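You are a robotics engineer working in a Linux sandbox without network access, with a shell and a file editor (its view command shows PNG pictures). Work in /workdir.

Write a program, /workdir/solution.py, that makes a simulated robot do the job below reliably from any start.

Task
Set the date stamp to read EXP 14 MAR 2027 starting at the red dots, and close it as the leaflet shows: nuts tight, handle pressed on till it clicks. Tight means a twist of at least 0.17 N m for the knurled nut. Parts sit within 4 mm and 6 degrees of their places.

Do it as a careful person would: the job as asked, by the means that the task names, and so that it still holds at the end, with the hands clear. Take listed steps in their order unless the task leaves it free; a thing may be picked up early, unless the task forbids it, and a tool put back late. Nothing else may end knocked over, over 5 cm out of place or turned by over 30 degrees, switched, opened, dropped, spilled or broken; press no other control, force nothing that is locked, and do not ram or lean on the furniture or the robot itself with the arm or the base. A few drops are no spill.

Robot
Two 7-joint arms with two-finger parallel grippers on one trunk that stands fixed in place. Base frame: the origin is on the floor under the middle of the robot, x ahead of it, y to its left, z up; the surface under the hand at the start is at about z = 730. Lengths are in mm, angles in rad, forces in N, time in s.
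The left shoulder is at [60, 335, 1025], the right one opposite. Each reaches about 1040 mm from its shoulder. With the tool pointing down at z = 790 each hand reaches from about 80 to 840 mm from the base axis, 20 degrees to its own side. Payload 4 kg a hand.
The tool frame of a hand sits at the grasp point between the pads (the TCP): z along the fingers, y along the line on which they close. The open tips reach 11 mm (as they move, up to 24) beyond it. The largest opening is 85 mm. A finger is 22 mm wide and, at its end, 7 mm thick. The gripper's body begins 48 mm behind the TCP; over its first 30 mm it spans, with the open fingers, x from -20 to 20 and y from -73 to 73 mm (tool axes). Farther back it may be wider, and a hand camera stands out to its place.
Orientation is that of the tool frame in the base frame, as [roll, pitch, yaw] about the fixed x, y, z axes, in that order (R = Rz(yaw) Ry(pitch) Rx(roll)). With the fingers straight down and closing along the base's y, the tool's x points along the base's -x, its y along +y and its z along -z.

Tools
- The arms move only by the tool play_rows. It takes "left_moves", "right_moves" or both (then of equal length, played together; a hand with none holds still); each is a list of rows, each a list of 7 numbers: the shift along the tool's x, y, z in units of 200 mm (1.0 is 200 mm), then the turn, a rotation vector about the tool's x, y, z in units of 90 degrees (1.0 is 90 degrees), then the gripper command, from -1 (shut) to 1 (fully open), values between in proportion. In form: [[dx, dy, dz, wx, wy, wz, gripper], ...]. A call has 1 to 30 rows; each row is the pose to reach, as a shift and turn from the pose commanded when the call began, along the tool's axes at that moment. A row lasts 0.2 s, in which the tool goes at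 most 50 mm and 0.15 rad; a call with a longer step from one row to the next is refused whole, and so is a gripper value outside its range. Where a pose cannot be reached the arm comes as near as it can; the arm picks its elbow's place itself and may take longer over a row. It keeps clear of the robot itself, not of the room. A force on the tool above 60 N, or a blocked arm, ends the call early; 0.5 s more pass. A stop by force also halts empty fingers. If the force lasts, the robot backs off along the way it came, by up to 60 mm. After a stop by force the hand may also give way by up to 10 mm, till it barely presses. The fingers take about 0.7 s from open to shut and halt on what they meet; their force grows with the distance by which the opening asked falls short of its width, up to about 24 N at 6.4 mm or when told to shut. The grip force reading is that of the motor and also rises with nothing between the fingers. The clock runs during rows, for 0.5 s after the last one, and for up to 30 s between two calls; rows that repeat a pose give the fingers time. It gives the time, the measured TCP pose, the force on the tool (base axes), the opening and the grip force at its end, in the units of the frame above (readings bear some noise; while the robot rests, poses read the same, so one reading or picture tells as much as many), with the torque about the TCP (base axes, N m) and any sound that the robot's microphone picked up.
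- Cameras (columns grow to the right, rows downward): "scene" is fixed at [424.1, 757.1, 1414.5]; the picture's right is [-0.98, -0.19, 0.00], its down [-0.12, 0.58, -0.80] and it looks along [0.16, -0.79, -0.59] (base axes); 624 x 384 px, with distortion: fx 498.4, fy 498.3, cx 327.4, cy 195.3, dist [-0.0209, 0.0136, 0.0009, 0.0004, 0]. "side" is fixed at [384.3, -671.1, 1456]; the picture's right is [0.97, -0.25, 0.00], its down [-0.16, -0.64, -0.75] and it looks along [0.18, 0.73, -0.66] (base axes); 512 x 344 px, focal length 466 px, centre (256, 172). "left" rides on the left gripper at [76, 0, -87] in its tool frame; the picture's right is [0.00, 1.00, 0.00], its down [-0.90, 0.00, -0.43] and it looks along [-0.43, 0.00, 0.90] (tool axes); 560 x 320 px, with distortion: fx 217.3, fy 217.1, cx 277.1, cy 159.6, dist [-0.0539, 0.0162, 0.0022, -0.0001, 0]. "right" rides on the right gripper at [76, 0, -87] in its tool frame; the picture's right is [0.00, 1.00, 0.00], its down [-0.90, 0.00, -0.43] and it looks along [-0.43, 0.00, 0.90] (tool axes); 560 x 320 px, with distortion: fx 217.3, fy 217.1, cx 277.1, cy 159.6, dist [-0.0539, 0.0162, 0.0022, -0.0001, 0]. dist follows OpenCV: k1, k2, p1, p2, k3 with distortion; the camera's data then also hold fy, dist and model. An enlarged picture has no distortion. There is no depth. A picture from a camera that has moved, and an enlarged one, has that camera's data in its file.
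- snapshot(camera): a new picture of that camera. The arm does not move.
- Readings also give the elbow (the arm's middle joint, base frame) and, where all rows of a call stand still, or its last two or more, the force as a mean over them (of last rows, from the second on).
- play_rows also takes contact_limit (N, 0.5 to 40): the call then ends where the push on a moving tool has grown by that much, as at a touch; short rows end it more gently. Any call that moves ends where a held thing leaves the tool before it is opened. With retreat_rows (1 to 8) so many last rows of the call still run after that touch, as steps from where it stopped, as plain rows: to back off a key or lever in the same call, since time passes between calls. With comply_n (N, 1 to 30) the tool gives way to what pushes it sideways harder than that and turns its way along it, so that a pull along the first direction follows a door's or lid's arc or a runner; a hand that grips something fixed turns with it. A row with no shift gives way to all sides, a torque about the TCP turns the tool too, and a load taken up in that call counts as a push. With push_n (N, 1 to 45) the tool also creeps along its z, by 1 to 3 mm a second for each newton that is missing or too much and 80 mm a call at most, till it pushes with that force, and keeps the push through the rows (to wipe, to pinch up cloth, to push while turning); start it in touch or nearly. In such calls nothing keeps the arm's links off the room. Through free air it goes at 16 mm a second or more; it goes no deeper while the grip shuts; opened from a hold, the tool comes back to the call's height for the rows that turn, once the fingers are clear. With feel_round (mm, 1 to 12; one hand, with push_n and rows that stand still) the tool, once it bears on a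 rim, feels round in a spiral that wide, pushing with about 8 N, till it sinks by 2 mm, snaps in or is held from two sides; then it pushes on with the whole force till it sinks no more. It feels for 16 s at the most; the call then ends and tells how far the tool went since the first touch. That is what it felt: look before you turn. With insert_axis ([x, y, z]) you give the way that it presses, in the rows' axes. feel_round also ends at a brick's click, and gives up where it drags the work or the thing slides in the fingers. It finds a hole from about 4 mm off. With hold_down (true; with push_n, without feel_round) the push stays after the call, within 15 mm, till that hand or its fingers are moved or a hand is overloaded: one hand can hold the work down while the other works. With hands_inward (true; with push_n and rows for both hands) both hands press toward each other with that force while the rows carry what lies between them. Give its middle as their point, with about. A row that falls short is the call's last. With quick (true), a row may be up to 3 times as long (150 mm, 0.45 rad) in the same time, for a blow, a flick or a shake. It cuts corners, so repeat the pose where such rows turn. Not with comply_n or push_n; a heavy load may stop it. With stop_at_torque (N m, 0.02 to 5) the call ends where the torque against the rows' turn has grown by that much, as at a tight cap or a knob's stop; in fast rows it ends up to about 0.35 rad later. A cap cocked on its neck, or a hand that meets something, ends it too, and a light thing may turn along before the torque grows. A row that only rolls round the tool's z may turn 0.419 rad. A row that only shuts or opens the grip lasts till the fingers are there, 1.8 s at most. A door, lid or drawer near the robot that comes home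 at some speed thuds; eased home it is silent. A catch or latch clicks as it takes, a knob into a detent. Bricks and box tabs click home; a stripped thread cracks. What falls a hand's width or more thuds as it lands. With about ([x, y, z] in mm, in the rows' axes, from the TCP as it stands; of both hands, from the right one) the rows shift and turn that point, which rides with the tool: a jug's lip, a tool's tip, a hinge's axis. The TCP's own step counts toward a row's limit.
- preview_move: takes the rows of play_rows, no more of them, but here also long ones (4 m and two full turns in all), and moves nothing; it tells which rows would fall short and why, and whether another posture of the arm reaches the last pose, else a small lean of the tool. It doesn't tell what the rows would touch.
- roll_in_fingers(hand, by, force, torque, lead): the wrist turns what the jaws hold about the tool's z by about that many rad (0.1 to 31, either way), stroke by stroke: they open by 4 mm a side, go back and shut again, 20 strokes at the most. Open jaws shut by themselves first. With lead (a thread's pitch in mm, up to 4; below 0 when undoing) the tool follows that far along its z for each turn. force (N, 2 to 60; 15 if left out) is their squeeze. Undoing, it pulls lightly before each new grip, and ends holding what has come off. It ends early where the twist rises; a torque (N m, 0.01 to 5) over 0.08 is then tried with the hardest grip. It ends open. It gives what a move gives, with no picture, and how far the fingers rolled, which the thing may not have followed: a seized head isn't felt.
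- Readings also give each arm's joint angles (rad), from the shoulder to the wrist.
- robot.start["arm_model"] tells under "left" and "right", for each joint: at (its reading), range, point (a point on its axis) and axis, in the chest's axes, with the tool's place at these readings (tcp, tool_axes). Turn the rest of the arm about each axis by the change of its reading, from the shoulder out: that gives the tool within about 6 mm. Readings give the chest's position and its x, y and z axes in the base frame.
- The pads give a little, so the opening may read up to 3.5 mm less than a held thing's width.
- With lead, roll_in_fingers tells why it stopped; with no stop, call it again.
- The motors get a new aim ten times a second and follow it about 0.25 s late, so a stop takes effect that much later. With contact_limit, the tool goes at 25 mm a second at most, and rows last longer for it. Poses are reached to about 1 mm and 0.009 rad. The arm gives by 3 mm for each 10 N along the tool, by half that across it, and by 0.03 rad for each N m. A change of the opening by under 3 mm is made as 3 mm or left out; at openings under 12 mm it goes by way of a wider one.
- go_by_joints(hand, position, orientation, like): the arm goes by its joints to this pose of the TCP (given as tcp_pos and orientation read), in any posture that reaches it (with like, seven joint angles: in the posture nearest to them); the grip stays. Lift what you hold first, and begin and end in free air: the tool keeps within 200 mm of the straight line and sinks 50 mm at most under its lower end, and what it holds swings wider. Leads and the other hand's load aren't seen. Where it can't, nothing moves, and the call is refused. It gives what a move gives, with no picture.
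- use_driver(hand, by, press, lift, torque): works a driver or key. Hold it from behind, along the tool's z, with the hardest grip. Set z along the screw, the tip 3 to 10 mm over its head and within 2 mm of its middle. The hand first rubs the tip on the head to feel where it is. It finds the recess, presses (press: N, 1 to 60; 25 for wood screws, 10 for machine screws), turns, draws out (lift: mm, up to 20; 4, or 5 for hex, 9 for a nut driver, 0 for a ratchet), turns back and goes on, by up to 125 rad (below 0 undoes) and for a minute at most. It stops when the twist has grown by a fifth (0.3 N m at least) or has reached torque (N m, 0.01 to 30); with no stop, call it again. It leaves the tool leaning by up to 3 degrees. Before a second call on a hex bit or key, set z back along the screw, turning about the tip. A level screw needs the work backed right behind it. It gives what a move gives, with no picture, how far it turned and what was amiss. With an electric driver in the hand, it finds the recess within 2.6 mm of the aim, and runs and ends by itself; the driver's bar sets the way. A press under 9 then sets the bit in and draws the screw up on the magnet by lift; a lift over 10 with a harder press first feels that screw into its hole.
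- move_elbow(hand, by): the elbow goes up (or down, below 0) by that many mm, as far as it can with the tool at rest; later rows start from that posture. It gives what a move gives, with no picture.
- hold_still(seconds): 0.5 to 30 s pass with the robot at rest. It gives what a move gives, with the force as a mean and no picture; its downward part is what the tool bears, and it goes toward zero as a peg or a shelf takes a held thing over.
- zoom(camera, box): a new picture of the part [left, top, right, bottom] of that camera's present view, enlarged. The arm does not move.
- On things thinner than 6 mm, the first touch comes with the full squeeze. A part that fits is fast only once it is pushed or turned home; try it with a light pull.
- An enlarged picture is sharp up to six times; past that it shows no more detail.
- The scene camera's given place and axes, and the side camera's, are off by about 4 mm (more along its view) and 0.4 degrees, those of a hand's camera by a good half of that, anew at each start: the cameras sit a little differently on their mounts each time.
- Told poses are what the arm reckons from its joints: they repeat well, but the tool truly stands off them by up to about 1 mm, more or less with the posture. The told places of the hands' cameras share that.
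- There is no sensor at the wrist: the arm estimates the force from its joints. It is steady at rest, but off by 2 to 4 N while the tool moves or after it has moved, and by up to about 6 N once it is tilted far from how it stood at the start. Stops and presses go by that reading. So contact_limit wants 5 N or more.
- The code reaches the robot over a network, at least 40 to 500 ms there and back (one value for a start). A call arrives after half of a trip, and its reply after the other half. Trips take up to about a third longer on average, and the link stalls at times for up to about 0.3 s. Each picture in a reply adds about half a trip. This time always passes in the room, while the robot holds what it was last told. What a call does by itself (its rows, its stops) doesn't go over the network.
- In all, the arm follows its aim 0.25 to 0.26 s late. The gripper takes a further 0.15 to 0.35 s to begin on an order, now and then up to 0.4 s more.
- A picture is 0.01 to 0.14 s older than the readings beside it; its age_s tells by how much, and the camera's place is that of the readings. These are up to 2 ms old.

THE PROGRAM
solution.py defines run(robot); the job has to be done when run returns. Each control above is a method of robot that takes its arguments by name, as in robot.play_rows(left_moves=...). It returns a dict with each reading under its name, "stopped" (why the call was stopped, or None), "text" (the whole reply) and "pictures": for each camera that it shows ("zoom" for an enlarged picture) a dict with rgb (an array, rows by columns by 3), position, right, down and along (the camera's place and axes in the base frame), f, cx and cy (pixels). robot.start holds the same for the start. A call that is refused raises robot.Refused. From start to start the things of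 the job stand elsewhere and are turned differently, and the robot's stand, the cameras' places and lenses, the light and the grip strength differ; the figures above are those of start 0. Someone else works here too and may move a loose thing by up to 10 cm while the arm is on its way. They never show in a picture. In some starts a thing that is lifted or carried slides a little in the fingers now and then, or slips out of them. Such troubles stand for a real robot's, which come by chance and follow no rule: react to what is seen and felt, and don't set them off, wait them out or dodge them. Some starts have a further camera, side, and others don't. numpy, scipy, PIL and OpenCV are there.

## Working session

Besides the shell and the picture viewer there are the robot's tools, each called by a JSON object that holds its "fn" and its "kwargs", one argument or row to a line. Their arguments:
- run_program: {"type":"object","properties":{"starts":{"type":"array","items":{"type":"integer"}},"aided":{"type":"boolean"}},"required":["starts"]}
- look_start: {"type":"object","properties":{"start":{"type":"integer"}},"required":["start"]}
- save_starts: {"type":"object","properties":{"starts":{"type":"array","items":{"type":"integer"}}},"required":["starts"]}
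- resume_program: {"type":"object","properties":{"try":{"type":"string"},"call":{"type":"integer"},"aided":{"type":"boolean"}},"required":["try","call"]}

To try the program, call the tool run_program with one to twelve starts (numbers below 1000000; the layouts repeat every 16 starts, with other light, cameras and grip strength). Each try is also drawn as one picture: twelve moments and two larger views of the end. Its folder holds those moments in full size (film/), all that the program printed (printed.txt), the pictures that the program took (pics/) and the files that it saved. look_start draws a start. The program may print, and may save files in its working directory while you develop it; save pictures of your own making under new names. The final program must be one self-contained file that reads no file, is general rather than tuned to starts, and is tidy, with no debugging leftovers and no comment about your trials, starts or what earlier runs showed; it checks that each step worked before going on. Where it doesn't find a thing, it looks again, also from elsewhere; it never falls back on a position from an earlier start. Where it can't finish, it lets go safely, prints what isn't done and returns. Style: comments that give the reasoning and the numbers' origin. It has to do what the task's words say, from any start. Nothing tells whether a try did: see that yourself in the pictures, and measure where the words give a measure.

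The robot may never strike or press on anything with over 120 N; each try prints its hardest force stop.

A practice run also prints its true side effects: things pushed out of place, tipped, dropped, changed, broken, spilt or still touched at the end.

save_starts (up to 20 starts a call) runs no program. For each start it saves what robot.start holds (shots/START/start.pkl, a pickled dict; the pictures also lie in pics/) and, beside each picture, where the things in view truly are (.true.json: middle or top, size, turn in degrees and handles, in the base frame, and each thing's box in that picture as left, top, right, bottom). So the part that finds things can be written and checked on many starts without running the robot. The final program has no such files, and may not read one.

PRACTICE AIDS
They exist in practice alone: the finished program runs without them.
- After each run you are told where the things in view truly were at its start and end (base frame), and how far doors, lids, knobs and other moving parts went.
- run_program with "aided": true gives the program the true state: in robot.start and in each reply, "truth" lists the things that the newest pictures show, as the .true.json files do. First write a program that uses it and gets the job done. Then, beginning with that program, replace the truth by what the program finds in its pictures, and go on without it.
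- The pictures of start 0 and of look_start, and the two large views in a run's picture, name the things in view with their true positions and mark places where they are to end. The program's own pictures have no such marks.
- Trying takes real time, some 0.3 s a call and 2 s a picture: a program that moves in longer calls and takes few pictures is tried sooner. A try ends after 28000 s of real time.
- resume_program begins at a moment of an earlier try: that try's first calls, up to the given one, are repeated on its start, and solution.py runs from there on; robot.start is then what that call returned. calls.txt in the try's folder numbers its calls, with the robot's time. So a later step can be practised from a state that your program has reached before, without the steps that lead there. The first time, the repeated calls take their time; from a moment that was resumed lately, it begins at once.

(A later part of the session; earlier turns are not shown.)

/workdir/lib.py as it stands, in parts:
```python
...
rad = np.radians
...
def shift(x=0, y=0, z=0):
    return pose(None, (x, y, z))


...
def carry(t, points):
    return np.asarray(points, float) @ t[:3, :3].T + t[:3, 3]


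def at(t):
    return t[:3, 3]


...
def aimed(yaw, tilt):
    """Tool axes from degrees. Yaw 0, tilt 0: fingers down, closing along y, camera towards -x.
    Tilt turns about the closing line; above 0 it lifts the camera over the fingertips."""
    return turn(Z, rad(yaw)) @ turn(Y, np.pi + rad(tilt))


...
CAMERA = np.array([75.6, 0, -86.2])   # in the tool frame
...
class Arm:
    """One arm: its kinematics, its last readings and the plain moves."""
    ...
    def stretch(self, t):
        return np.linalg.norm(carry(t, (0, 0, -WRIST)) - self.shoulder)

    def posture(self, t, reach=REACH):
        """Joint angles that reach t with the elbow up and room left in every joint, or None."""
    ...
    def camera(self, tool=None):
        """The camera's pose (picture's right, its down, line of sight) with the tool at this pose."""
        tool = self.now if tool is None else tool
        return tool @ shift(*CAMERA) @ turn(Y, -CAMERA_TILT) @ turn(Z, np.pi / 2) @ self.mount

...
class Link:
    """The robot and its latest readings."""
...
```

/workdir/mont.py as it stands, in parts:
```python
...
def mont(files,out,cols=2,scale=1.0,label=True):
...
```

```bash
cd /workdir && cat src/00_head.py src/10_geometry.py src/30_arm.py src/40_picture.py
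```

```text
"""Sets the date stamp to EXP 14 MAR 2027 and closes it as its leaflet shows."""
from functools import lru_cache

import cv2
import numpy as np
from scipy.spatial.transform import Rotation

X, Y, Z = np.eye(3)
rad = np.radians


class Trouble(Exception):
    """A step did not work; the message says which."""


# ---------------------------------------------------------------- poses (4 x 4 matrices, mm)

def turn(axis, angle):
    """The pose turned by angle about a unit axis through the origin."""
    x, y, z = axis
    k = np.array([[0, -z, y], [z, 0, -x], [-y, x, 0]])
    return pose(np.eye(3) + np.sin(angle) * k + (1 - np.cos(angle)) * k @ k)


def pose(axes=None, origin=(0, 0, 0)):
    t = np.eye(4)
    if axes is not None:
        t[:3, :3] = axes
    t[:3, 3] = origin
    return t


def shift(x=0, y=0, z=0):
    return pose(None, (x, y, z))


def nudge(six):
    """The pose of a shift and a rotation vector."""
    return pose(cv2.Rodrigues(np.array(six[3:], float))[0], six[:3])


def six(t):
    return np.r_[t[:3, 3], Rotation.from_matrix(t[:3, :3]).as_rotvec()]


def inv(t):
    return pose(t[:3, :3].T, -t[:3, :3].T @ t[:3, 3])


def carry(t, points):
    return np.asarray(points, float) @ t[:3, :3].T + t[:3, 3]


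def at(t):
    return t[:3, 3]


def heading(t):
    return np.arctan2(t[1, 0], t[0, 0])


def lean(t):
    """Angle between a pose's z and the vertical."""
    return np.arccos(np.clip(t[2, 2], -1, 1))


def level(t, z=None):
    """The upright pose nearest to t, at height z if given."""
    return shift(t[0, 3], t[1, 3], t[2, 3] if z is None else z) @ turn(Z, heading(t))


def gap(a, b):
    return np.linalg.norm(at(a) - at(b))


def wrap(angle):
    return (angle + np.pi) % (2 * np.pi) - np.pi


def unit(v):
    return v / np.linalg.norm(v, axis=-1, keepdims=True)


def aimed(yaw, tilt):
    """Tool axes from degrees. Yaw 0, tilt 0: fingers down, closing along y, camera towards -x.
    Tilt turns about the closing line; above 0 it lifts the camera over the fingertips."""
    return turn(Z, rad(yaw)) @ turn(Y, np.pi + rad(tilt))


def shell(low, high, step):
    """Points on the faces of a box, at most step apart."""
    ticks = [np.linspace(a, b, int(np.ceil((b - a) / step)) + 1) for a, b in zip(low, high)]
    points = np.stack(np.meshgrid(*ticks), -1).reshape(-1, 3)
    return points[(np.isclose(points, low) | np.isclose(points, high)).any(1)]


class Box:
    """An obstacle: the corners low and high in the axes of a pose."""

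    def __init__(self, t, low, high):
        self.pose = t @ shift(*np.add(low, high) / 2)
        self.half = np.subtract(high, low) / 2

    def distance(self, points):
        out = np.abs((points - at(self.pose)) @ self.pose[:3, :3]) - self.half
        return np.linalg.norm(np.maximum(out, 0), axis=-1) + np.minimum(out.max(-1), 0)


def clearance(balls, boxes):
    """Least distance between balls (rows of x, y, z, radius) and boxes."""
    return min((box.distance(balls[:, :3]) - balls[:, 3]).min() for box in boxes)


def balls(points, radius):
    return np.c_[points, np.full(len(points), float(radius))]


def moved(t, some_balls):
    return np.c_[carry(t, some_balls[:, :3]), some_balls[:, 3]]


# ---------------------------------------------------------------- the arms

OPEN = 85.0
WRIST = 309.4                    # TCP to the point where the wrist's axes meet (from the arm model)
UPPER_ARM, FOREARM = 420.8, 314.4
REACH = 729.0                    # shoulder to wrist; 6 mm short of the straight arm
CAMERA = np.array([75.6, 0, -86.2])   # in the tool frame
CAMERA_TILT = rad(25.5)          # its line of sight leans this much towards the fingers


def fingertip(opening):
    """How far the tips reach beyond the TCP: they ride on 57 mm links, 11 mm when open."""
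    return min(24.5, np.sqrt(57.2 ** 2 - (opening / 2 - 4.9) ** 2) - 32)


@lru_cache(maxsize=None)
def hand_balls(opening):
    """The hand's outline in the tool frame, as measured from pictures of it. The radii are safety
    margins: small at the pads, which have to come close to things."""
    tip, inner = fingertip(opening), opening / 2
    finger = np.vstack([
        balls(shell((-11, inner, tip - 38), (11, inner + 7.5, tip), 5.5), 1),
        balls(shell((-7, inner + 14, tip - 38), (7, inner + 14.5, tip - 6), 7), 1.5),
        balls(shell((-15, inner + 2, tip - 55), (15, inner + 30, tip - 40), 10), 4),
        balls(shell((-18, 50, -90), (18, max(62, inner + 30), tip - 65), 18), 7)])
    return np.vstack([
        finger, finger * (1, -1, 1, 1),
        balls(shell((-18, -24, -80), (18, 24, -50), 16), 4),           # palm
        balls(shell((-55, -19, -120), (-35, 19, -83), 19), 7),         # box opposite the camera
        balls(shell((68, -21, -115), (99, 21, -84), 16), 7),           # camera
        balls(shell((40, -45, -162), (78, 45, -143), 30), 10),         # housing on the wrist
        balls([(0, 0, z) for z in (-115, -145, -180, -215)], 47),
        balls([(0, 0, z) for z in (-260, -WRIST)], 68)])


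class Arm:
    """One arm: its kinematics, its last readings and the plain moves."""

    def __init__(self, link, name):
        self.link, self.name = link, name
        self.side = 1 if name == "left" else -1
        start = link.robot.start
        model = start["arm_model"][name]
        chest = pose(np.array(start["chest axes"]).T, start["chest position"])
        self.zero, self.limits = np.array(model["at"]), np.array(model["range"])
        self.points = carry(chest, model["point"])
        self.axes = unit(np.array(model["axis"]) @ chest[:3, :3].T)
        self.tool = chest @ pose(Rotation.from_matrix(np.array(model["tool_axes"]).T).as_matrix(), model["tcp"])
        self.shoulder = np.r_[self.points[0, 0], self.points[1, 1:]]
        self.order = self.now        # the pose last commanded, from which rows count
        self.opening = OPEN          # the opening last commanded
        self.mount = np.eye(4)       # the camera's true pose in its told pose
        self.load = np.zeros((0, 4))  # balls round what the fingers hold, in the tool frame

    def read(self, what):
        return np.array(self.link.last[f"{self.name}_{what}"], float)

    @property
    def now(self):
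        return pose(Rotation.from_euler("xyz", self.read("orientation")).as_matrix(), self.read("tcp_pos"))

    def forward(self, joints):
        """The tool's pose and each joint's point and axis at these joint angles."""
        t, points, axes = np.eye(4), [], []
        for point, axis, angle in zip(self.points, self.axes, joints - self.zero):
            points.append(carry(t, point))
            axes.append(t[:3, :3] @ axis)
            step = turn(axis, angle)
            step[:3, 3] = point - step[:3, :3] @ point
            t = t @ step
        return t @ self.tool, np.array(points), np.array(axes)

    def stretch(self, t):
        return np.linalg.norm(carry(t, (0, 0, -WRIST)) - self.shoulder)

    def posture(self, t, reach=REACH):
        """Joint angles that reach t with the elbow up and room left in every joint, or None."""
        stretch = self.stretch(t)
        if not 300 < stretch < reach:
            return None
        way = carry(t, (0, 0, -WRIST)) - self.shoulder
        bend = np.arccos(min(0.995, (stretch ** 2 - UPPER_ARM ** 2 - FOREARM ** 2) / (2 * UPPER_ARM * FOREARM)))
        lift = (np.arctan2(np.hypot(*way[:2]), way[2])
                - np.arctan2(FOREARM * np.sin(bend), UPPER_ARM + FOREARM * np.cos(bend)))
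        free = [0, 1, 3, 4, 5, 6]
        for swivel in (-0.3, 0.35, -0.95):     # swinging the elbow shifts the last joint's dead zone
            q = np.array([-self.side * np.arctan2(way[1], way[0]), lift, swivel, bend, 0, np.pi - lift - bend, 0])
            tool, _, axes = self.forward(q)
            left = inv(tool) @ t
            q[6] = np.arctan2(left[1, 0] - left[0, 1], left[0, 0] + left[1, 1]) * np.sign(axes[6] @ tool[:3, 2])
            for _ in range(25):
                tool, points, axes = self.forward(q)
                # 300 mm per rad weighs turns like shifts
                miss = np.r_[at(t) - at(tool), 300 * cv2.Rodrigues(t[:3, :3] @ tool[:3, :3].T)[0].ravel()]
                if np.linalg.norm(miss) < 0.5:
                    q = wrap(q)
                    room = np.minimum(q - self.limits[:, 0], self.limits[:, 1] - q)
                    # a nearly straight wrist (sixth joint) would swing round in small moves
                    if (room > (0.1, 0.1, 0.1, 0.02, 0.5, 0.1, 0.2)).all() and q[5] > 0.3:
                        return q
                    break
                slope = np.vstack([np.cross(axes, at(tool) - points).T, 300 * axes.T])[:, free]
                step = np.linalg.solve(slope.T @ slope + 25 * np.eye(6), slope.T @ miss)
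                q[free] += step * min(1, 0.5 / np.abs(step).max())
        return None

    def outline(self, joints):
        """Balls round hand, load and forearm at these joint angles, and the tool's pose."""
        tool, points, _ = self.forward(joints)
        hand = moved(tool, np.vstack([hand_balls(round(self.opening))[::3], self.load]))
        return np.vstack([hand, balls(np.linspace(points[3], points[5], 6), 60)]), tool

    def play(self, poses, **options):
        """Play one row for each of these poses (base frame); returns the reply."""
        rows = [six(inv(self.order) @ t) / (200, 200, 200, np.pi / 2, np.pi / 2, np.pi / 2) for t in poses]
        rows = [[*map(float, row), 2 * self.opening / OPEN - 1] for row in rows]
        reply = self.link.call("play_rows", **{self.name + "_moves": rows}, **options)
        # after a stop, a push or a row that fell short the arm is not where the rows said
        lost = reply["stopped"] or "push_n" in options or gap(self.now, poses[-1]) > 12
        self.order = self.now if lost else poses[-1]
        return reply

    def line(self, goal, step=20.0, rest=0, **options):
        """Go straight to goal by step mm a row, then stay for rest rows."""
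        way = six(inv(self.order) @ goal)
        count = int(np.clip(np.ceil(max(np.linalg.norm(way[:3]) / step, np.linalg.norm(way[3:]) / 0.1)), 1, 30 - rest))
        return self.play([self.order @ nudge(way * (k + 1) / count) for k in range(count)] + [goal] * rest, **options)

    def slide(self, way, step=20.0, **options):
        return self.line(shift(*way) @ self.order, step, **options)

    def set_fingers(self, opening):
        """Open or shut; a row that does nothing else lasts till the fingers are there."""
        if opening != self.opening:
            self.opening = opening
            self.play([self.order] * 2)
        return float(self.read("width"))

    def swing(self, goal, joints):
        reply = self.link.call("go_by_joints", hand=self.name, position=at(goal).tolist(), like=joints.tolist(),
                               orientation=Rotation.from_matrix(goal[:3, :3]).as_euler("xyz").tolist())
        self.order = self.now if reply["stopped"] else goal
        return reply

    def camera(self, tool=None):
        """The camera's pose (picture's right, its down, line of sight) with the tool at this pose."""
        tool = self.now if tool is None else tool
        return tool @ shift(*CAMERA) @ turn(Y, -CAMERA_TILT) @ turn(Z, np.pi / 2) @ self.mount

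    def picture(self, point, span):
        """An enlarged picture round a point, at least span mm high there if the lens allows."""
        lens = self.link.robot.start["pictures"][self.name]
        height, width = lens["rgb"].shape[:2]
        x, y, depth = carry(inv(self.camera()), point)
        half = np.array([width, height]) / 2 / np.clip(height * depth / (lens["f"] * span), 1, 6)
        centre = np.clip((lens["cx"] + lens["f"] * x / depth, lens["cy"] + lens["f"] * y / depth),
                         half, (width, height) - half)
        box = np.rint(np.r_[centre - half, centre + half]).astype(int).tolist()
        data = self.link.robot.zoom(camera=self.name, box=box)["pictures"]["zoom"]
        self.link.keep(self, data)  #DBG
        return Picture(data, self)


class Link:
    """The robot and its latest readings."""

    def __init__(self, robot):
        self.robot, self.last = robot, robot.start
        self.calls, self.pics, self.logf = 0, 0, open("log.txt", "w", buffering=1)  #DBG

    def call(self, control, **arguments):
        self.last = getattr(self.robot, control)(**arguments)
        self.note(control, arguments)  #DBG
        return self.last
#DBG<

    def note(self, control, a):
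        self.calls += 1
        r = self.last
        h = a.get("hand") or ("left" if "left_moves" in a else "right")
        o = {k: v for k, v in a.items() if k not in ("left_moves", "right_moves", "hand", "position", "like", "orientation")}
        extra = [l for l in r["text"].split("\n") if not l.startswith(("left_", "right_", "chest", "clock", "left joints", "right joints"))]
        self.log(f"  [{self.calls}] {r['clock']} {control} {h} {o or ''} p{r[h + '_tcp_pos']} F{r[h + '_contact_force']} T{r[h + '_torque']} w{r[h + '_width']} g{r[h + '_grip_force']}", r["stopped"] or "", *extra)

    def log(self, *a):
        print(*a, file=self.logf)

    def keep(self, arm, data):
        import pickle
        self.calls += 1
        self.pics += 1
        d = dict(data)
        d["rgb"] = cv2.imencode(".png", data["rgb"])[1]
        pickle.dump(dict(data=d, hand=arm.name, tool=arm.now, mount=arm.mount, opening=float(arm.read("width")), truth=self.last.get("truth")), open(f"p{self.calls:04d}.pkl", "wb"))
        self.log(f"  [{self.calls}] picture {arm.name} f{data['f']}")
#DBG>


class Picture:
    def __init__(self,data,arm): pass
```

```bash
cd /workdir && cat exp1.py build.py geo.py g1.py mont.py
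```

```text
FR={0:(695,25,-90),1:(695,75,-90),2:(695,25,-90),3:(575,45,0),4:(575,45,0),5:(695,-25,-90),6:(695,75,-90),7:(695,-25,-90),8:(695,-25,-90),9:(695,75,-90),10:(695,25,-90),11:(575,45,0),12:(625,-5,0),13:(695,-125,-90),14:(695,75,-90),15:(695,25,-90)}
def run(robot):
    import os,pickle
    st=int(os.getcwd().split('start')[-1]); fx,fy,fyaw=FR[st%16]; F=shift(fx,fy,760)@turn(Z,rad(fyaw))
    L=Link(robot); arms=[Arm(L,'left'),Arm(L,'right')]
    pickle.dump(robot.start['truth'],open('truth.pkl','wb'))
    boxes=[Box(F@shift(0,146,-18)@turn(X,rad(-30)),(-210,0,0),(210,100,306)),Box(F,(-900,-400,-100),(900,600,45))]
    def park(a):
        t=shift(370,a.side*400,1170)@aimed(180+a.side*10,0); a.swing(t,a.posture(t))
    for a in arms:
        a.slide((0,0,1150-a.now[2,3]),40); park(a)
    def vp(P,dist,yaw,tilt):
        R=aimed(yaw,tilt); sight=carry(R,(-np.sin(rad(15)),0,np.cos(rad(15))))
        return shift(*(P-dist*sight-carry(R,CAMERA)))@R
    a=arms[1]; t=vp(np.array([680,0,760]),500,180,15); a.swing(t,a.posture(t)); a.picture((640,0,760),900); a.picture((640,0,760),450)
    a.picture(at(F),170); a.picture(carry(F,(-94,0,0)),100)
    park(a); cur=None
    def look(P,dist,spans):
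        nonlocal cur
        C=[]
        for a in arms:
            for yaw in range(30,360,30):
                for tilt in (15,25,35,45,55):
                    t=vp(P,dist,yaw,tilt)
                    C.append((abs(tilt-15)+abs(yaw-180)/10+(12 if cur and a is not cur else 0),a.name,yaw,tilt,a,t))
        for c in sorted(C,key=lambda c:c[:4]):
            a,t=c[4:]; q=a.posture(t)
            if q is None or clearance(a.outline(q)[0],boxes)<10: continue
            if cur and a is not cur:
                if cur.now[2,3]<950: cur.slide((-60,0,100),40)
                park(cur)
            cur=a; q0=a.read('joint angles')
            if min(clearance(a.outline(q0+(q-q0)*s)[0],boxes) for s in np.linspace(0,1,10))<0: L.log('path blocked'); continue
            try: a.swing(t,q)
            except robot.Refused as e: L.log(e); continue
            L.log('view',P,c[1:4])
            for s in spans: a.picture(P,s)
            return
        L.log('no view',P)
    for u,vs in ((-260,(-160,-40,80)),(-90,(80,-40,-160)),(90,(-160,-40,80)),(260,(80,-40,-160))):
        for v in vs: look(carry(F,(u,v,0)),330,[200])
    T=robot.start['truth']
    for t in sorted(T,key=lambda t:-t['centre'][1]):
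        if t['name'] in('leaflet','green work board'): continue
        P=np.array(t['centre'])
        look(P,220 if t['size'][0]>100 else 190,[240,130,50] if t['size'][0]>100 else [130,55] if t['size'][2]<50 else [130,80])
import glob,sys,re
final='final' in sys.argv
src=''.join(open(f).read() for f in sorted(glob.glob('/workdir/src/[0-9]*.py')))
if final:
    src=re.sub(r'#DBG<\n.*?#DBG>\n','',src,flags=re.S)
    src=''.join(l for l in src.splitlines(True) if not l.rstrip().endswith('#DBG'))
open('/workdir/lib.py','w').write(src)
extra=[a for a in sys.argv[1:] if a.endswith('.py')]
for e in extra: src+='\n'+open(e).read()
open('/workdir/solution.py','w').write(src.rstrip()+'\n')
from base0 import *
from scipy.ndimage import map_coordinates
from scipy.optimize import least_squares
class Pic:
    def __init__(s,c,blur=1.0):
        s.rgb=c['rgb']; s.im=cv2.GaussianBlur(c['rgb'].astype(np.float32),(0,0),blur); s.R0=Ro.from_matrix(np.array([c['right'],c['down'],c['along']]).T).as_matrix(); s.p0=np.array(c['position']); s.f=c['f']; s.c=np.array([c['cx'],c['cy']]); s.cal(np.zeros(6))
    def cal(s,d): s.R=s.R0@Ro.from_rotvec(d[3:]).as_matrix(); s.p=s.p0+s.R0@d[:3]
    def px(s,P):
        Q=(np.asarray(P,float)-s.p)@s.R; return s.c+s.f*Q[...,:2]/Q[...,2:]
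    def ray(s,uv):
        uv=np.asarray(uv,float); d=np.concatenate([(uv-s.c)/s.f,np.ones(uv.shape[:-1]+(1,))],-1)@s.R.T; return d
    def on(s,uv,z):
        d=s.ray(uv); return s.p+d*((z-s.p[2])/d[...,2:])
    def at(s,uv):
        uv=uv.astype(np.float32); return cv2.remap(s.im,uv[...,0],uv[...,1],cv2.INTER_LINEAR,borderMode=cv2.BORDER_REPLICATE)
    def edges(s,P,T,r):
        a=s.px(P); t=s.px(P+0.05*T)-a; t/=np.linalg.norm(t,axis=1)[:,None]; n=np.c_[t[:,1],-t[:,0]]
        o=np.arange(-r-1,r+1.01,0.5); pr=np.mean([s.at(a[:,None]+k*t[:,None]+o[None,:,None]*n[:,None]) for k in(-1.5,0,1.5)],0)
        g=np.linalg.norm(pr[:,2:]-pr[:,:-2],axis=2); o=o[1:-1]; k=np.clip(g.argmax(1),1,len(o)-2); i=np.arange(len(k))
        g0,g1,g2=g[i,k-1],g[i,k],g[i,k+1]; off=o[k]+0.5*np.clip(0.5*(g0-g2)/np.minimum(g0-2*g1+g2,-1e-6),-1,1)
        ok=(g1>6)&(g1>=g0)&(g1>=g2)&(a>4).all(1)&(a<[555,313]).all(1)
        return a+off[:,None]*n,n,ok
def seg(a,b,n):
    a=np.array(a,float);b=np.array(b,float); return a+(b-a)*((np.arange(n)+.5)/n)[:,None],np.tile((b-a)/np.linalg.norm(b-a),(n,1))
def ring(c,r,n):
    t=np.arange(n)*2*np.pi/n; return np.array(c)+r*np.c_[np.cos(t),np.sin(t),0*t],np.c_[-np.sin(t),np.cos(t),0*t]
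def cat(L): return np.vstack([l[0] for l in L]),np.vstack([l[1] for l in L])
def fit(pics,model,x0,radii,calib=False,cal0=np.zeros(6),prior=None,draw=None):
    names=list(x0); x=np.r_[[x0[k] for k in names],cal0 if calib else []]; n=len(names)
    for r in radii:
        M=[]
        for p in pics:
            p.cal(x[n:] if calib else cal0); P,T=model(dict(zip(names,x)),p); sc=p.f/np.linalg.norm(P.mean(0)-p.p); M.append(p.edges(P,T,max(2,r*sc))+(sc,))
        def res(x):
            out=[]
            for p,(a,nn,ok,sc) in zip(pics,M):
                if calib: p.cal(x[n:])
                P,T=model(dict(zip(names,x)),p); out.append((((p.px(P)-a)*nn).sum(1)/sc)[ok])
            if calib: out.append(x[n:]/np.array([2,2,2,.005,.005,.005])*0.1)
            if prior: out.append(prior(dict(zip(names,x))))
            return np.concatenate(out)
        S=least_squares(res,x,loss='cauchy',f_scale=max(0.12,r/4),x_scale='jac'); x=S.x
    e=res(x); print({k:round(float(v),3) for k,v in zip(names,x)},x[n:],'med',np.median(abs(e)),len(e))
    if draw:
        ims=[]
        for p in pics:
            im=cv2.resize(p.rgb[...,::-1],None,fx=1,fy=1).copy()
            for q in p.px(model(dict(zip(names,x)),p)[0]):
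                if abs(q).max()<2000: cv2.circle(im,tuple(int(v*16) for v in q),12,(255,255,0),-1,cv2.LINE_AA,4)
            ims.append(im)
        from mont import mont; mont(ims,draw,3)
    return dict(zip(names,x)),x[n:]
from geo import *
S=pickle.load(open('runs/006_start4/shots.pkl','rb')); PP=[Pic(s[2]) for s in S]
def frame(x,p):
    L=[];z=x['z']
    for s in(-1,1):
        L+=[seg([-76,s*x['a'],z],[76,s*x['a'],z],40),seg([-76,s*x['b'],z],[76,s*x['b'],z],40),seg([s*x['L'],-17,z],[s*x['L'],17,z],14),seg([s*x['l'],-10,z],[s*x['l'],10,z],10),
            ring([-x['du'],s*x['dv'],z],x['dr'],24),ring([s*x['su'],0,x['sz']],x['sr'],16),seg([-76,s*x['c'],x['zl']],[76,s*x['c'],x['zl']],30)]
        for t in(-1,1): L.append(seg([t*80,s*x['a2'],z],[t*102,s*x['a2'],z],10))
    P,T=cat(L); R=Rz(x['yaw']); return P@R.T+[x['x'],x['y'],0],T@R.T
if __name__=='__main__':
    x0={'x': 575.041, 'y': 45.118, 'yaw': 0.01, 'z': 759.717, 'a': 18.804, 'a2': 18.697, 'b': 11.634, 'L': 104.002, 'l': 76.173, 'du': 91.859, 'dv': 11.698, 'dr': 5.752, 'su': 91.056, 'sz': 801.359, 'sr': 1.892, 'c': 8.349, 'zl': 746.246}
    x,cal=fit(PP[:9],frame,x0,[1,1,0.7,0.7],calib=True,cal0=np.array([-0.504,0.544,0.076,0,0,-0.011]))
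    x,cal=fit(PP[:9],frame,x,[1,1,0.7,0.7],calib=True,cal0=cal,prior=lambda x:[(x["L"]-107)*30])
    pickle.dump(cal,open('cal4.pkl','wb'))
    S=pickle.load(open('runs/004_start1/shots.pkl','rb')); PP=[Pic(s[2]) for s in S if 'dist' not in s[2]]
    x.update(x=695,y=75,yaw=-np.pi/2); fix={k:x[k] for k in x if k not in('x','y','z','yaw')}
    for c0 in (0,-4):
        y,cal=fit(PP,lambda y,p:frame({**fix,**y},p),dict(x=695,y=75,yaw=-np.pi/2,z=760),[4,3,2,1,1,0.7],calib=True,cal0=np.array([0,0,c0,0,0,0.]),draw='v/a.png')
    x,cal=fit(PP,frame,{**fix,**y},[1,1,0.7,0.7],calib=True,cal0=cal)
import sys,cv2,numpy as np
def mont(files,out,cols=2,scale=1.0,label=True):
    ims=[cv2.imread(f) if isinstance(f,str) else f for f in files]
    h=max(i.shape[0] for i in ims); w=max(i.shape[1] for i in ims)
    rows=(len(ims)+cols-1)//cols
    M=np.zeros((rows*h,cols*w,3),np.uint8)
    for k,i in enumerate(ims):
        i=i.copy()
        if label and isinstance(files[k],str): cv2.putText(i,'/'.join(files[k].split('/')[-3:]).replace('pics/','').replace('.png',''),(3,12),0,0.42,(0,255,255),1)
        M[(k//cols)*h:(k//cols)*h+i.shape[0],(k%cols)*w:(k%cols)*w+i.shape[1]]=i
    if scale!=1: M=cv2.resize(M,None,fx=scale,fy=scale,interpolation=cv2.INTER_AREA if scale<1 else cv2.INTER_CUBIC)
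    cv2.imwrite(out,M)
if __name__=='__main__':
    mont(sys.argv[4:],sys.argv[1],int(sys.argv[2]),float(sys.argv[3]))
```

```bash
cd /workdir && cat > fake.py <<'E'
import pickle
class FR:
    class Refused(Exception): pass
    def __init__(s,n): s.start=pickle.load(open(f'/workdir/shots/{n}/start.pkl','rb'))
E
python3 build.py && cat > t2.py <<'E'
from lib import *
from fake import FR
import os; os.chdir('/tmp')
L=Link(FR(0)); a=Arm(L,'right')
def vp(P,dist,yaw,tilt):
    R=aimed(yaw,tilt); sight=carry(R,(-np.sin(rad(15)),0,np.cos(rad(15))))
    return shift(*(P-dist*sight-carry(R,CAMERA)))@R
for P,d,y,tl in [((640,0,760),450,180,25),((640,0,760),450,180,30),((640,0,760),480,180,35),((600,-100,760),450,180,25),((640,0,760),450,200,30)]:
    t=vp(np.array(P),d,y,tl); print(P,d,y,tl,at(t).round(),at(a.camera(t)).round(),a.stretch(t),a.posture(t))
E
python3 t2.py; python3 -c "
import json
for t in json.load(open('/workdir/shots/3/pics/000_scene.true.json'))['things'] if 0 else []: print(t)
"; ls shots/3 shots/3/pics; head -c 1500 shots/3/pics/*scene.true.json
```

```text
(640, 0, 760) 450 180 25 [ 530.    0. 1093.] [ 562.    0. 1203.] 590.4350856440714 [ 0.58064277  0.41330398 -0.3         1.29600797  0.47690026  1.18140496
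 -0.96301055]
(640, 0, 760) 450 180 30 [ 501.    0. 1082.] [ 524.    0. 1195.] 547.7332575835904 [ 0.64136289  0.33689812 -0.3         1.48272054  0.58351206  1.06548312
 -1.12768474]
(640, 0, 760) 480 180 35 [ 463.    0. 1097.] [ 476.    0. 1211.] 518.8540734000909 [ 0.73498153  0.24921131 -0.3         1.5994058   0.6828172   1.05496439
 -1.28536418]
(600, -100, 760) 450 180 25 [ 490. -100. 1093.] [ 522. -100. 1203.] 515.8803600963803 [ 0.40555001  0.18203729 -0.3         1.6073124   0.37978254  1.04487233
 -0.83150237]
(640, 0, 760) 450 200 30 [ 510.  -47. 1082.] [ 531.  -40. 1195.] 503.31023933513586 [ 0.39971848  0.2052503  -0.3         1.65607296  0.30975831  0.81005995
 -0.4890172 ]
shots/3:
pics
start.pkl

shots/3/pics:
000_left.json
000_left.png
000_left.true.json
000_right.json
000_right.png
000_right.true.json
000_scene.json
000_scene.png
000_scene.true.json
000_side.json
000_side.png
000_side.true.json
{"time_s": 0.0, "things": [{"name": "expiry type block", "centre": [729.0, 51.0, 758.0], "size": [28.0, 22.0, 33.0], "yaw": 104.0, "tilt": 0, "foot_top_z": [742.0, 775.0], "box": [465, 301, 487, 329]}, {"name": "figure one type block", "centre": [282.0, -59.0, 758.0], "size": [14.0, 22.0, 33.0], "yaw": 49.0, "tilt": 0, "foot_top_z": [742.0, 775.0], "box": [276, 197, 285, 215]}, {"name": "figure four type block", "centre": [437.0, -98.0, 758.0], "size": [14.0, 22.0, 33.0], "yaw": -46.0, "tilt": 0, "foot_top_z": [742.0, 775.0], "box": [297, 243, 310, 261]}, {"name": "march type block", "centre": [327.0, -146.0, 758.0], "size": [28.0, 22.0, 33.0], "yaw": -154.0, "tilt": 0, "foot_top_z": [742.0, 775.0], "box": [245, 220, 263, 242]}, {"name": "figure two type block", "centre": [696.0, -10.0, 758.0], "size": [14.0, 22.0, 33.0], "yaw": -46.0, "tilt": 0, "foot_top_z": [742.0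, 775.0], "box": [427, 308, 443, 329]}, {"name": "figure zero type block", "centre": [633.0, -17.0, 758.0], "size": [14.0, 22.0, 33.0], "yaw": 145.0, "tilt": 0, "foot_top_z": [742.0, 775.0], "box": [398, 287, 414, 307]}, {"name": "figure two type block", "centre": [437.0, 32.0, 758.0], "size": [14.0, 22.0, 33.0], "yaw": 137.0, "tilt": 0, "foot_top_z": [742.0, 775.0], "box": [353, 220, 365, 238]}, {"name": "figure seven type block", "centre": [608.0, -140.0, 758.0], "size": [14.0, 22.0, 33.0], "yaw": -121.0, "tilt": 0, "foot_top_z": [742.0, 775.0], "box": [333, 306, 343, 329]}, {"name": "brass wedge", "centre": [64
```

View /workdir/start0/pics/000_scene.png

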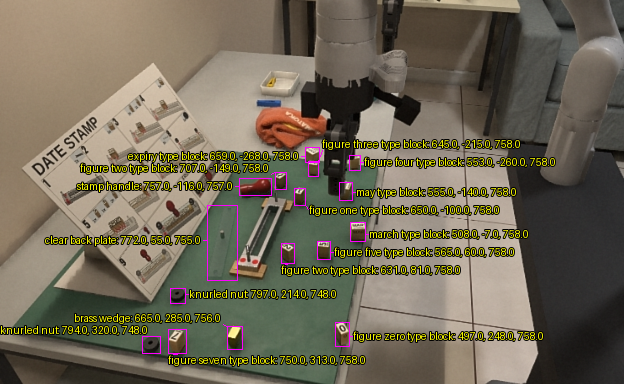

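```bash
cd /workdir && sed -i 's/t=vp(np.array(\[680,0,760\]),500,180,15)/t=vp(np.array([640,0,760]),450,180,22)/' exp1.py && python3 build.py exp1.py && rm -rf runs/009_* && ls runs
```

```text
002_start0
003_start9
004_start1
005_start1
006_start4
007_start11
007_start3
007_start4
008_start9
```

{"fn": "run_program", "kwargs": {
  "starts": [2,3],
  "aided": true
}}

```text
start 2: the program ran to its end; ended at 96 s after 85 calls; force stops 0; side effects: none; picture: runs/010_start2/film.png
truly, at the start (base frame, mm): expiry type block middle [513.0, -263.0, 758.0], turned -21.0 degrees; figure one type block middle [625.0, 120.0, 758.0], turned -44.0 degrees; figure four type block middle [607.0, -106.0, 758.0], turned 66.0 degrees; march type block middle [507.0, 66.0, 758.0], turned 164.0 degrees; figure two type block middle [629.0, 78.0, 758.0], turned -68.0 degrees; figure zero type block middle [508.0, -100.0, 758.0], turned -172.0 degrees; figure two type block middle [720.0, 337.0, 745.0], turned -90.0 degrees; figure seven type block middle [794.0, 208.0, 758.0], turned 53.0 degrees; brass wedge middle [496.0, -219.0, 756.0], turned -155.0 degrees; clear back plate middle [749.0, 11.0, 755.0], turned -86.0 degrees; knurled nut middle [807.0, 272.0, 748.0], turned 15.0 degrees; knurled nut middle [716.0, 197.0, 748.0], turned -115.0 degrees; stamp handle middle [714.0, -143.0, 757.0], turned 77.0 degrees; may type block middle [555.0, -140.0, 758.0], turned -95.0 degrees; figure three type block middle [645.0, -215.0, 758.0], turned -90.0 degrees; figure five type block middle [565.0, 60.0, 758.0], turned -87.0 degrees
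truly, at the end (base frame, mm): expiry type block middle [513.0, -263.0, 758.0], turned -21.0 degrees; figure one type block middle [625.0, 120.0, 758.0], turned -44.0 degrees; figure four type block middle [607.0, -106.0, 758.0], turned 66.0 degrees; march type block middle [507.0, 66.0, 758.0], turned 164.0 degrees; figure two type block middle [629.0, 78.0, 758.0], turned -68.0 degrees; figure zero type block middle [508.0, -100.0, 758.0], turned -172.0 degrees; figure two type block middle [720.0, 337.0, 745.0], turned -90.0 degrees; figure seven type block middle [794.0, 208.0, 758.0], turned 53.0 degrees; brass wedge middle [496.0, -219.0, 756.0], turned -155.0 degrees; clear back plate middle [749.0, 11.0, 755.0], turned -86.0 degrees; knurled nut middle [807.0, 272.0, 748.0], turned 15.0 degrees; knurled nut middle [716.0, 197.0, 748.0], turned -115.0 degrees; stamp handle middle [714.0, -143.0, 757.0], turned 77.0 degrees; may type block middle [555.0, -140.0, 758.0], turned -95.0 degrees; figure three type block middle [645.0, -215.0, 758.0], turned -90.0 degrees; figure five type block middle [565.0, 60.0, 758.0], turned -87.0 degrees

start 3: the program ran to its end; ended at 107 s after 78 calls; force stops 0; side effects: none; picture: runs/010_start3/film.png
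truly, at the start (base frame, mm): expiry type block middle [729.0, 51.0, 758.0], turned 104.0 degrees; figure one type block middle [282.0, -59.0, 758.0], turned 49.0 degrees; figure four type block middle [437.0, -98.0, 758.0], turned -46.0 degrees; march type block middle [327.0, -146.0, 758.0], turned -154.0 degrees; figure two type block middle [696.0, -10.0, 758.0], turned -46.0 degrees; figure zero type block middle [633.0, -17.0, 758.0], turned 145.0 degrees; figure two type block middle [437.0, 32.0, 758.0], turned 137.0 degrees; figure seven type block middle [608.0, -140.0, 758.0], turned -121.0 degrees; brass wedge middle [640.0, -82.0, 756.0], turned -54.0 degrees; clear back plate middle [598.0, 123.0, 755.0], turned 171.0 degrees; knurled nut middle [327.0, 168.0, 748.0], turned 86.0 degrees; knurled nut middle [397.0, 56.0, 748.0], turned 75.0 degrees; stamp handle middle [755.0, 144.0, 757.0], turned 87.0 degrees; leaflet middle [575.0, 284.0, 875.0], turned 0.0 degrees; green work board middle [575.0, 120.0, 740.0], turned 0.0 degrees; stamp frame middle [575.0, 45.0, 772.0], turned 0.0 degrees
truly, at the end (base frame, mm): expiry type block middle [729.0, 51.0, 758.0], turned 104.0 degrees; figure one type block middle [282.0, -59.0, 758.0], turned 49.0 degrees; figure four type block middle [437.0, -98.0, 758.0], turned -46.0 degrees; march type block middle [327.0, -146.0, 758.0], turned -154.0 degrees; figure two type block middle [696.0, -10.0, 758.0], turned -46.0 degrees; figure zero type block middle [633.0, -17.0, 758.0], turned 145.0 degrees; figure two type block middle [437.0, 32.0, 758.0], turned 137.0 degrees; figure seven type block middle [608.0, -140.0, 758.0], turned -121.0 degrees; brass wedge middle [640.0, -82.0, 756.0], turned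 -54.0 degrees; clear back plate middle [598.0, 123.0, 755.0], turned 171.0 degrees; knurled nut middle [327.0, 168.0, 748.0], turned 86.0 degrees; knurled nut middle [397.0, 56.0, 748.0], turned 75.0 degrees; stamp handle middle [755.0, 144.0, 757.0], turned 87.0 degrees; figure five type block middle [540.0, -85.0, 758.0], turned 3.0 degrees; stamp frame middle [575.0, 45.0, 772.0], turned 0.0 degrees; green work board middle [575.0, 120.0, 740.0], turned 0.0 degrees
truly, parts that move: door lever turns from 0 (shut) to 40 (open) degrees: -0 at the start, -0 to -0 on the way, -0 at the end
```

```bash
cd /workdir && cat > ds.py <<'E'
import pickle,glob,cv2,numpy as np
def load(f):
    d=pickle.load(open(f,'rb')); d['data']['rgb']=cv2.imdecode(d['data']['rgb'],1); d['file']=f; return d
def run(r): return [load(f) for f in sorted(glob.glob(f'/workdir/runs/{r}/p0*.pkl'))]
if __name__=='__main__':
    import sys; from mont import mont
    r,a,b,cols,sc=sys.argv[1],int(sys.argv[2]),int(sys.argv[3]),int(sys.argv[4]),float(sys.argv[5])
    ims=[]
    for f in sorted(glob.glob(f'/workdir/runs/{r}/p0*.pkl')):
        n=int(f[-8:-4])
        if a<=n<=b:
            im=load(f)['data']['rgb'][...,::-1].copy(); cv2.putText(im,str(n),(3,20),0,0.7,(0,255,255),2); ims.append(im)
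    mont(ims,'v/a.png',cols,sc); print(len(ims))
E
python3 ds.py 010_start2 0 38 4 0.7; grep -v '^  \[' runs/010_start2/log.txt | head -40; grep -v '^  \[' runs/010_start3/log.txt | grep -v ^view
```

```text
17
view [535. 285. 760.] ('left', 180, 15)
view [655. 285. 760.] ('left', 180, 15)
view [775. 285. 760.] ('left', 180, 15)
view [775. 115. 760.] ('left', 180, 15)
view [655. 115. 760.] ('left', 180, 15)
view [535. 115. 760.] ('left', 180, 15)
view [535. -65. 760.] ('left', 180, 15)
view [655. -65. 760.] ('left', 180, 15)
view [775. -65. 760.] ('left', 180, 25)
view [ 775. -235.  760.] ('right', 180, 15)
view [ 655. -235.  760.] ('right', 180, 15)
view [ 535. -235.  760.] ('right', 180, 15)
view [720. 337. 745.] ('left', 180, 15)
view [807. 272. 748.] ('left', 180, 15)
view [794. 208. 758.] ('left', 180, 15)
view [716. 197. 748.] ('left', 180, 15)
view [625. 120. 758.] ('left', 180, 15)
view [629.  78. 758.] ('left', 180, 15)
view [507.  66. 758.] ('left', 180, 15)
view [565.  60. 758.] ('left', 180, 15)
view [749.  11. 755.] ('left', 180, 15)
view [ 508. -100.  758.] ('left', 180, 15)
view [ 607. -106.  758.] ('left', 180, 15)
view [ 555. -140.  758.] ('left', 180, 15)
view [ 714. -143.  757.] ('left', 180, 15)
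view [ 645. -215.  758.] ('left', 180, 15)
view [ 496. -219.  756.] ('left', 180, 15)
view [ 513. -263.  758.] ('left', 180, 15)
```

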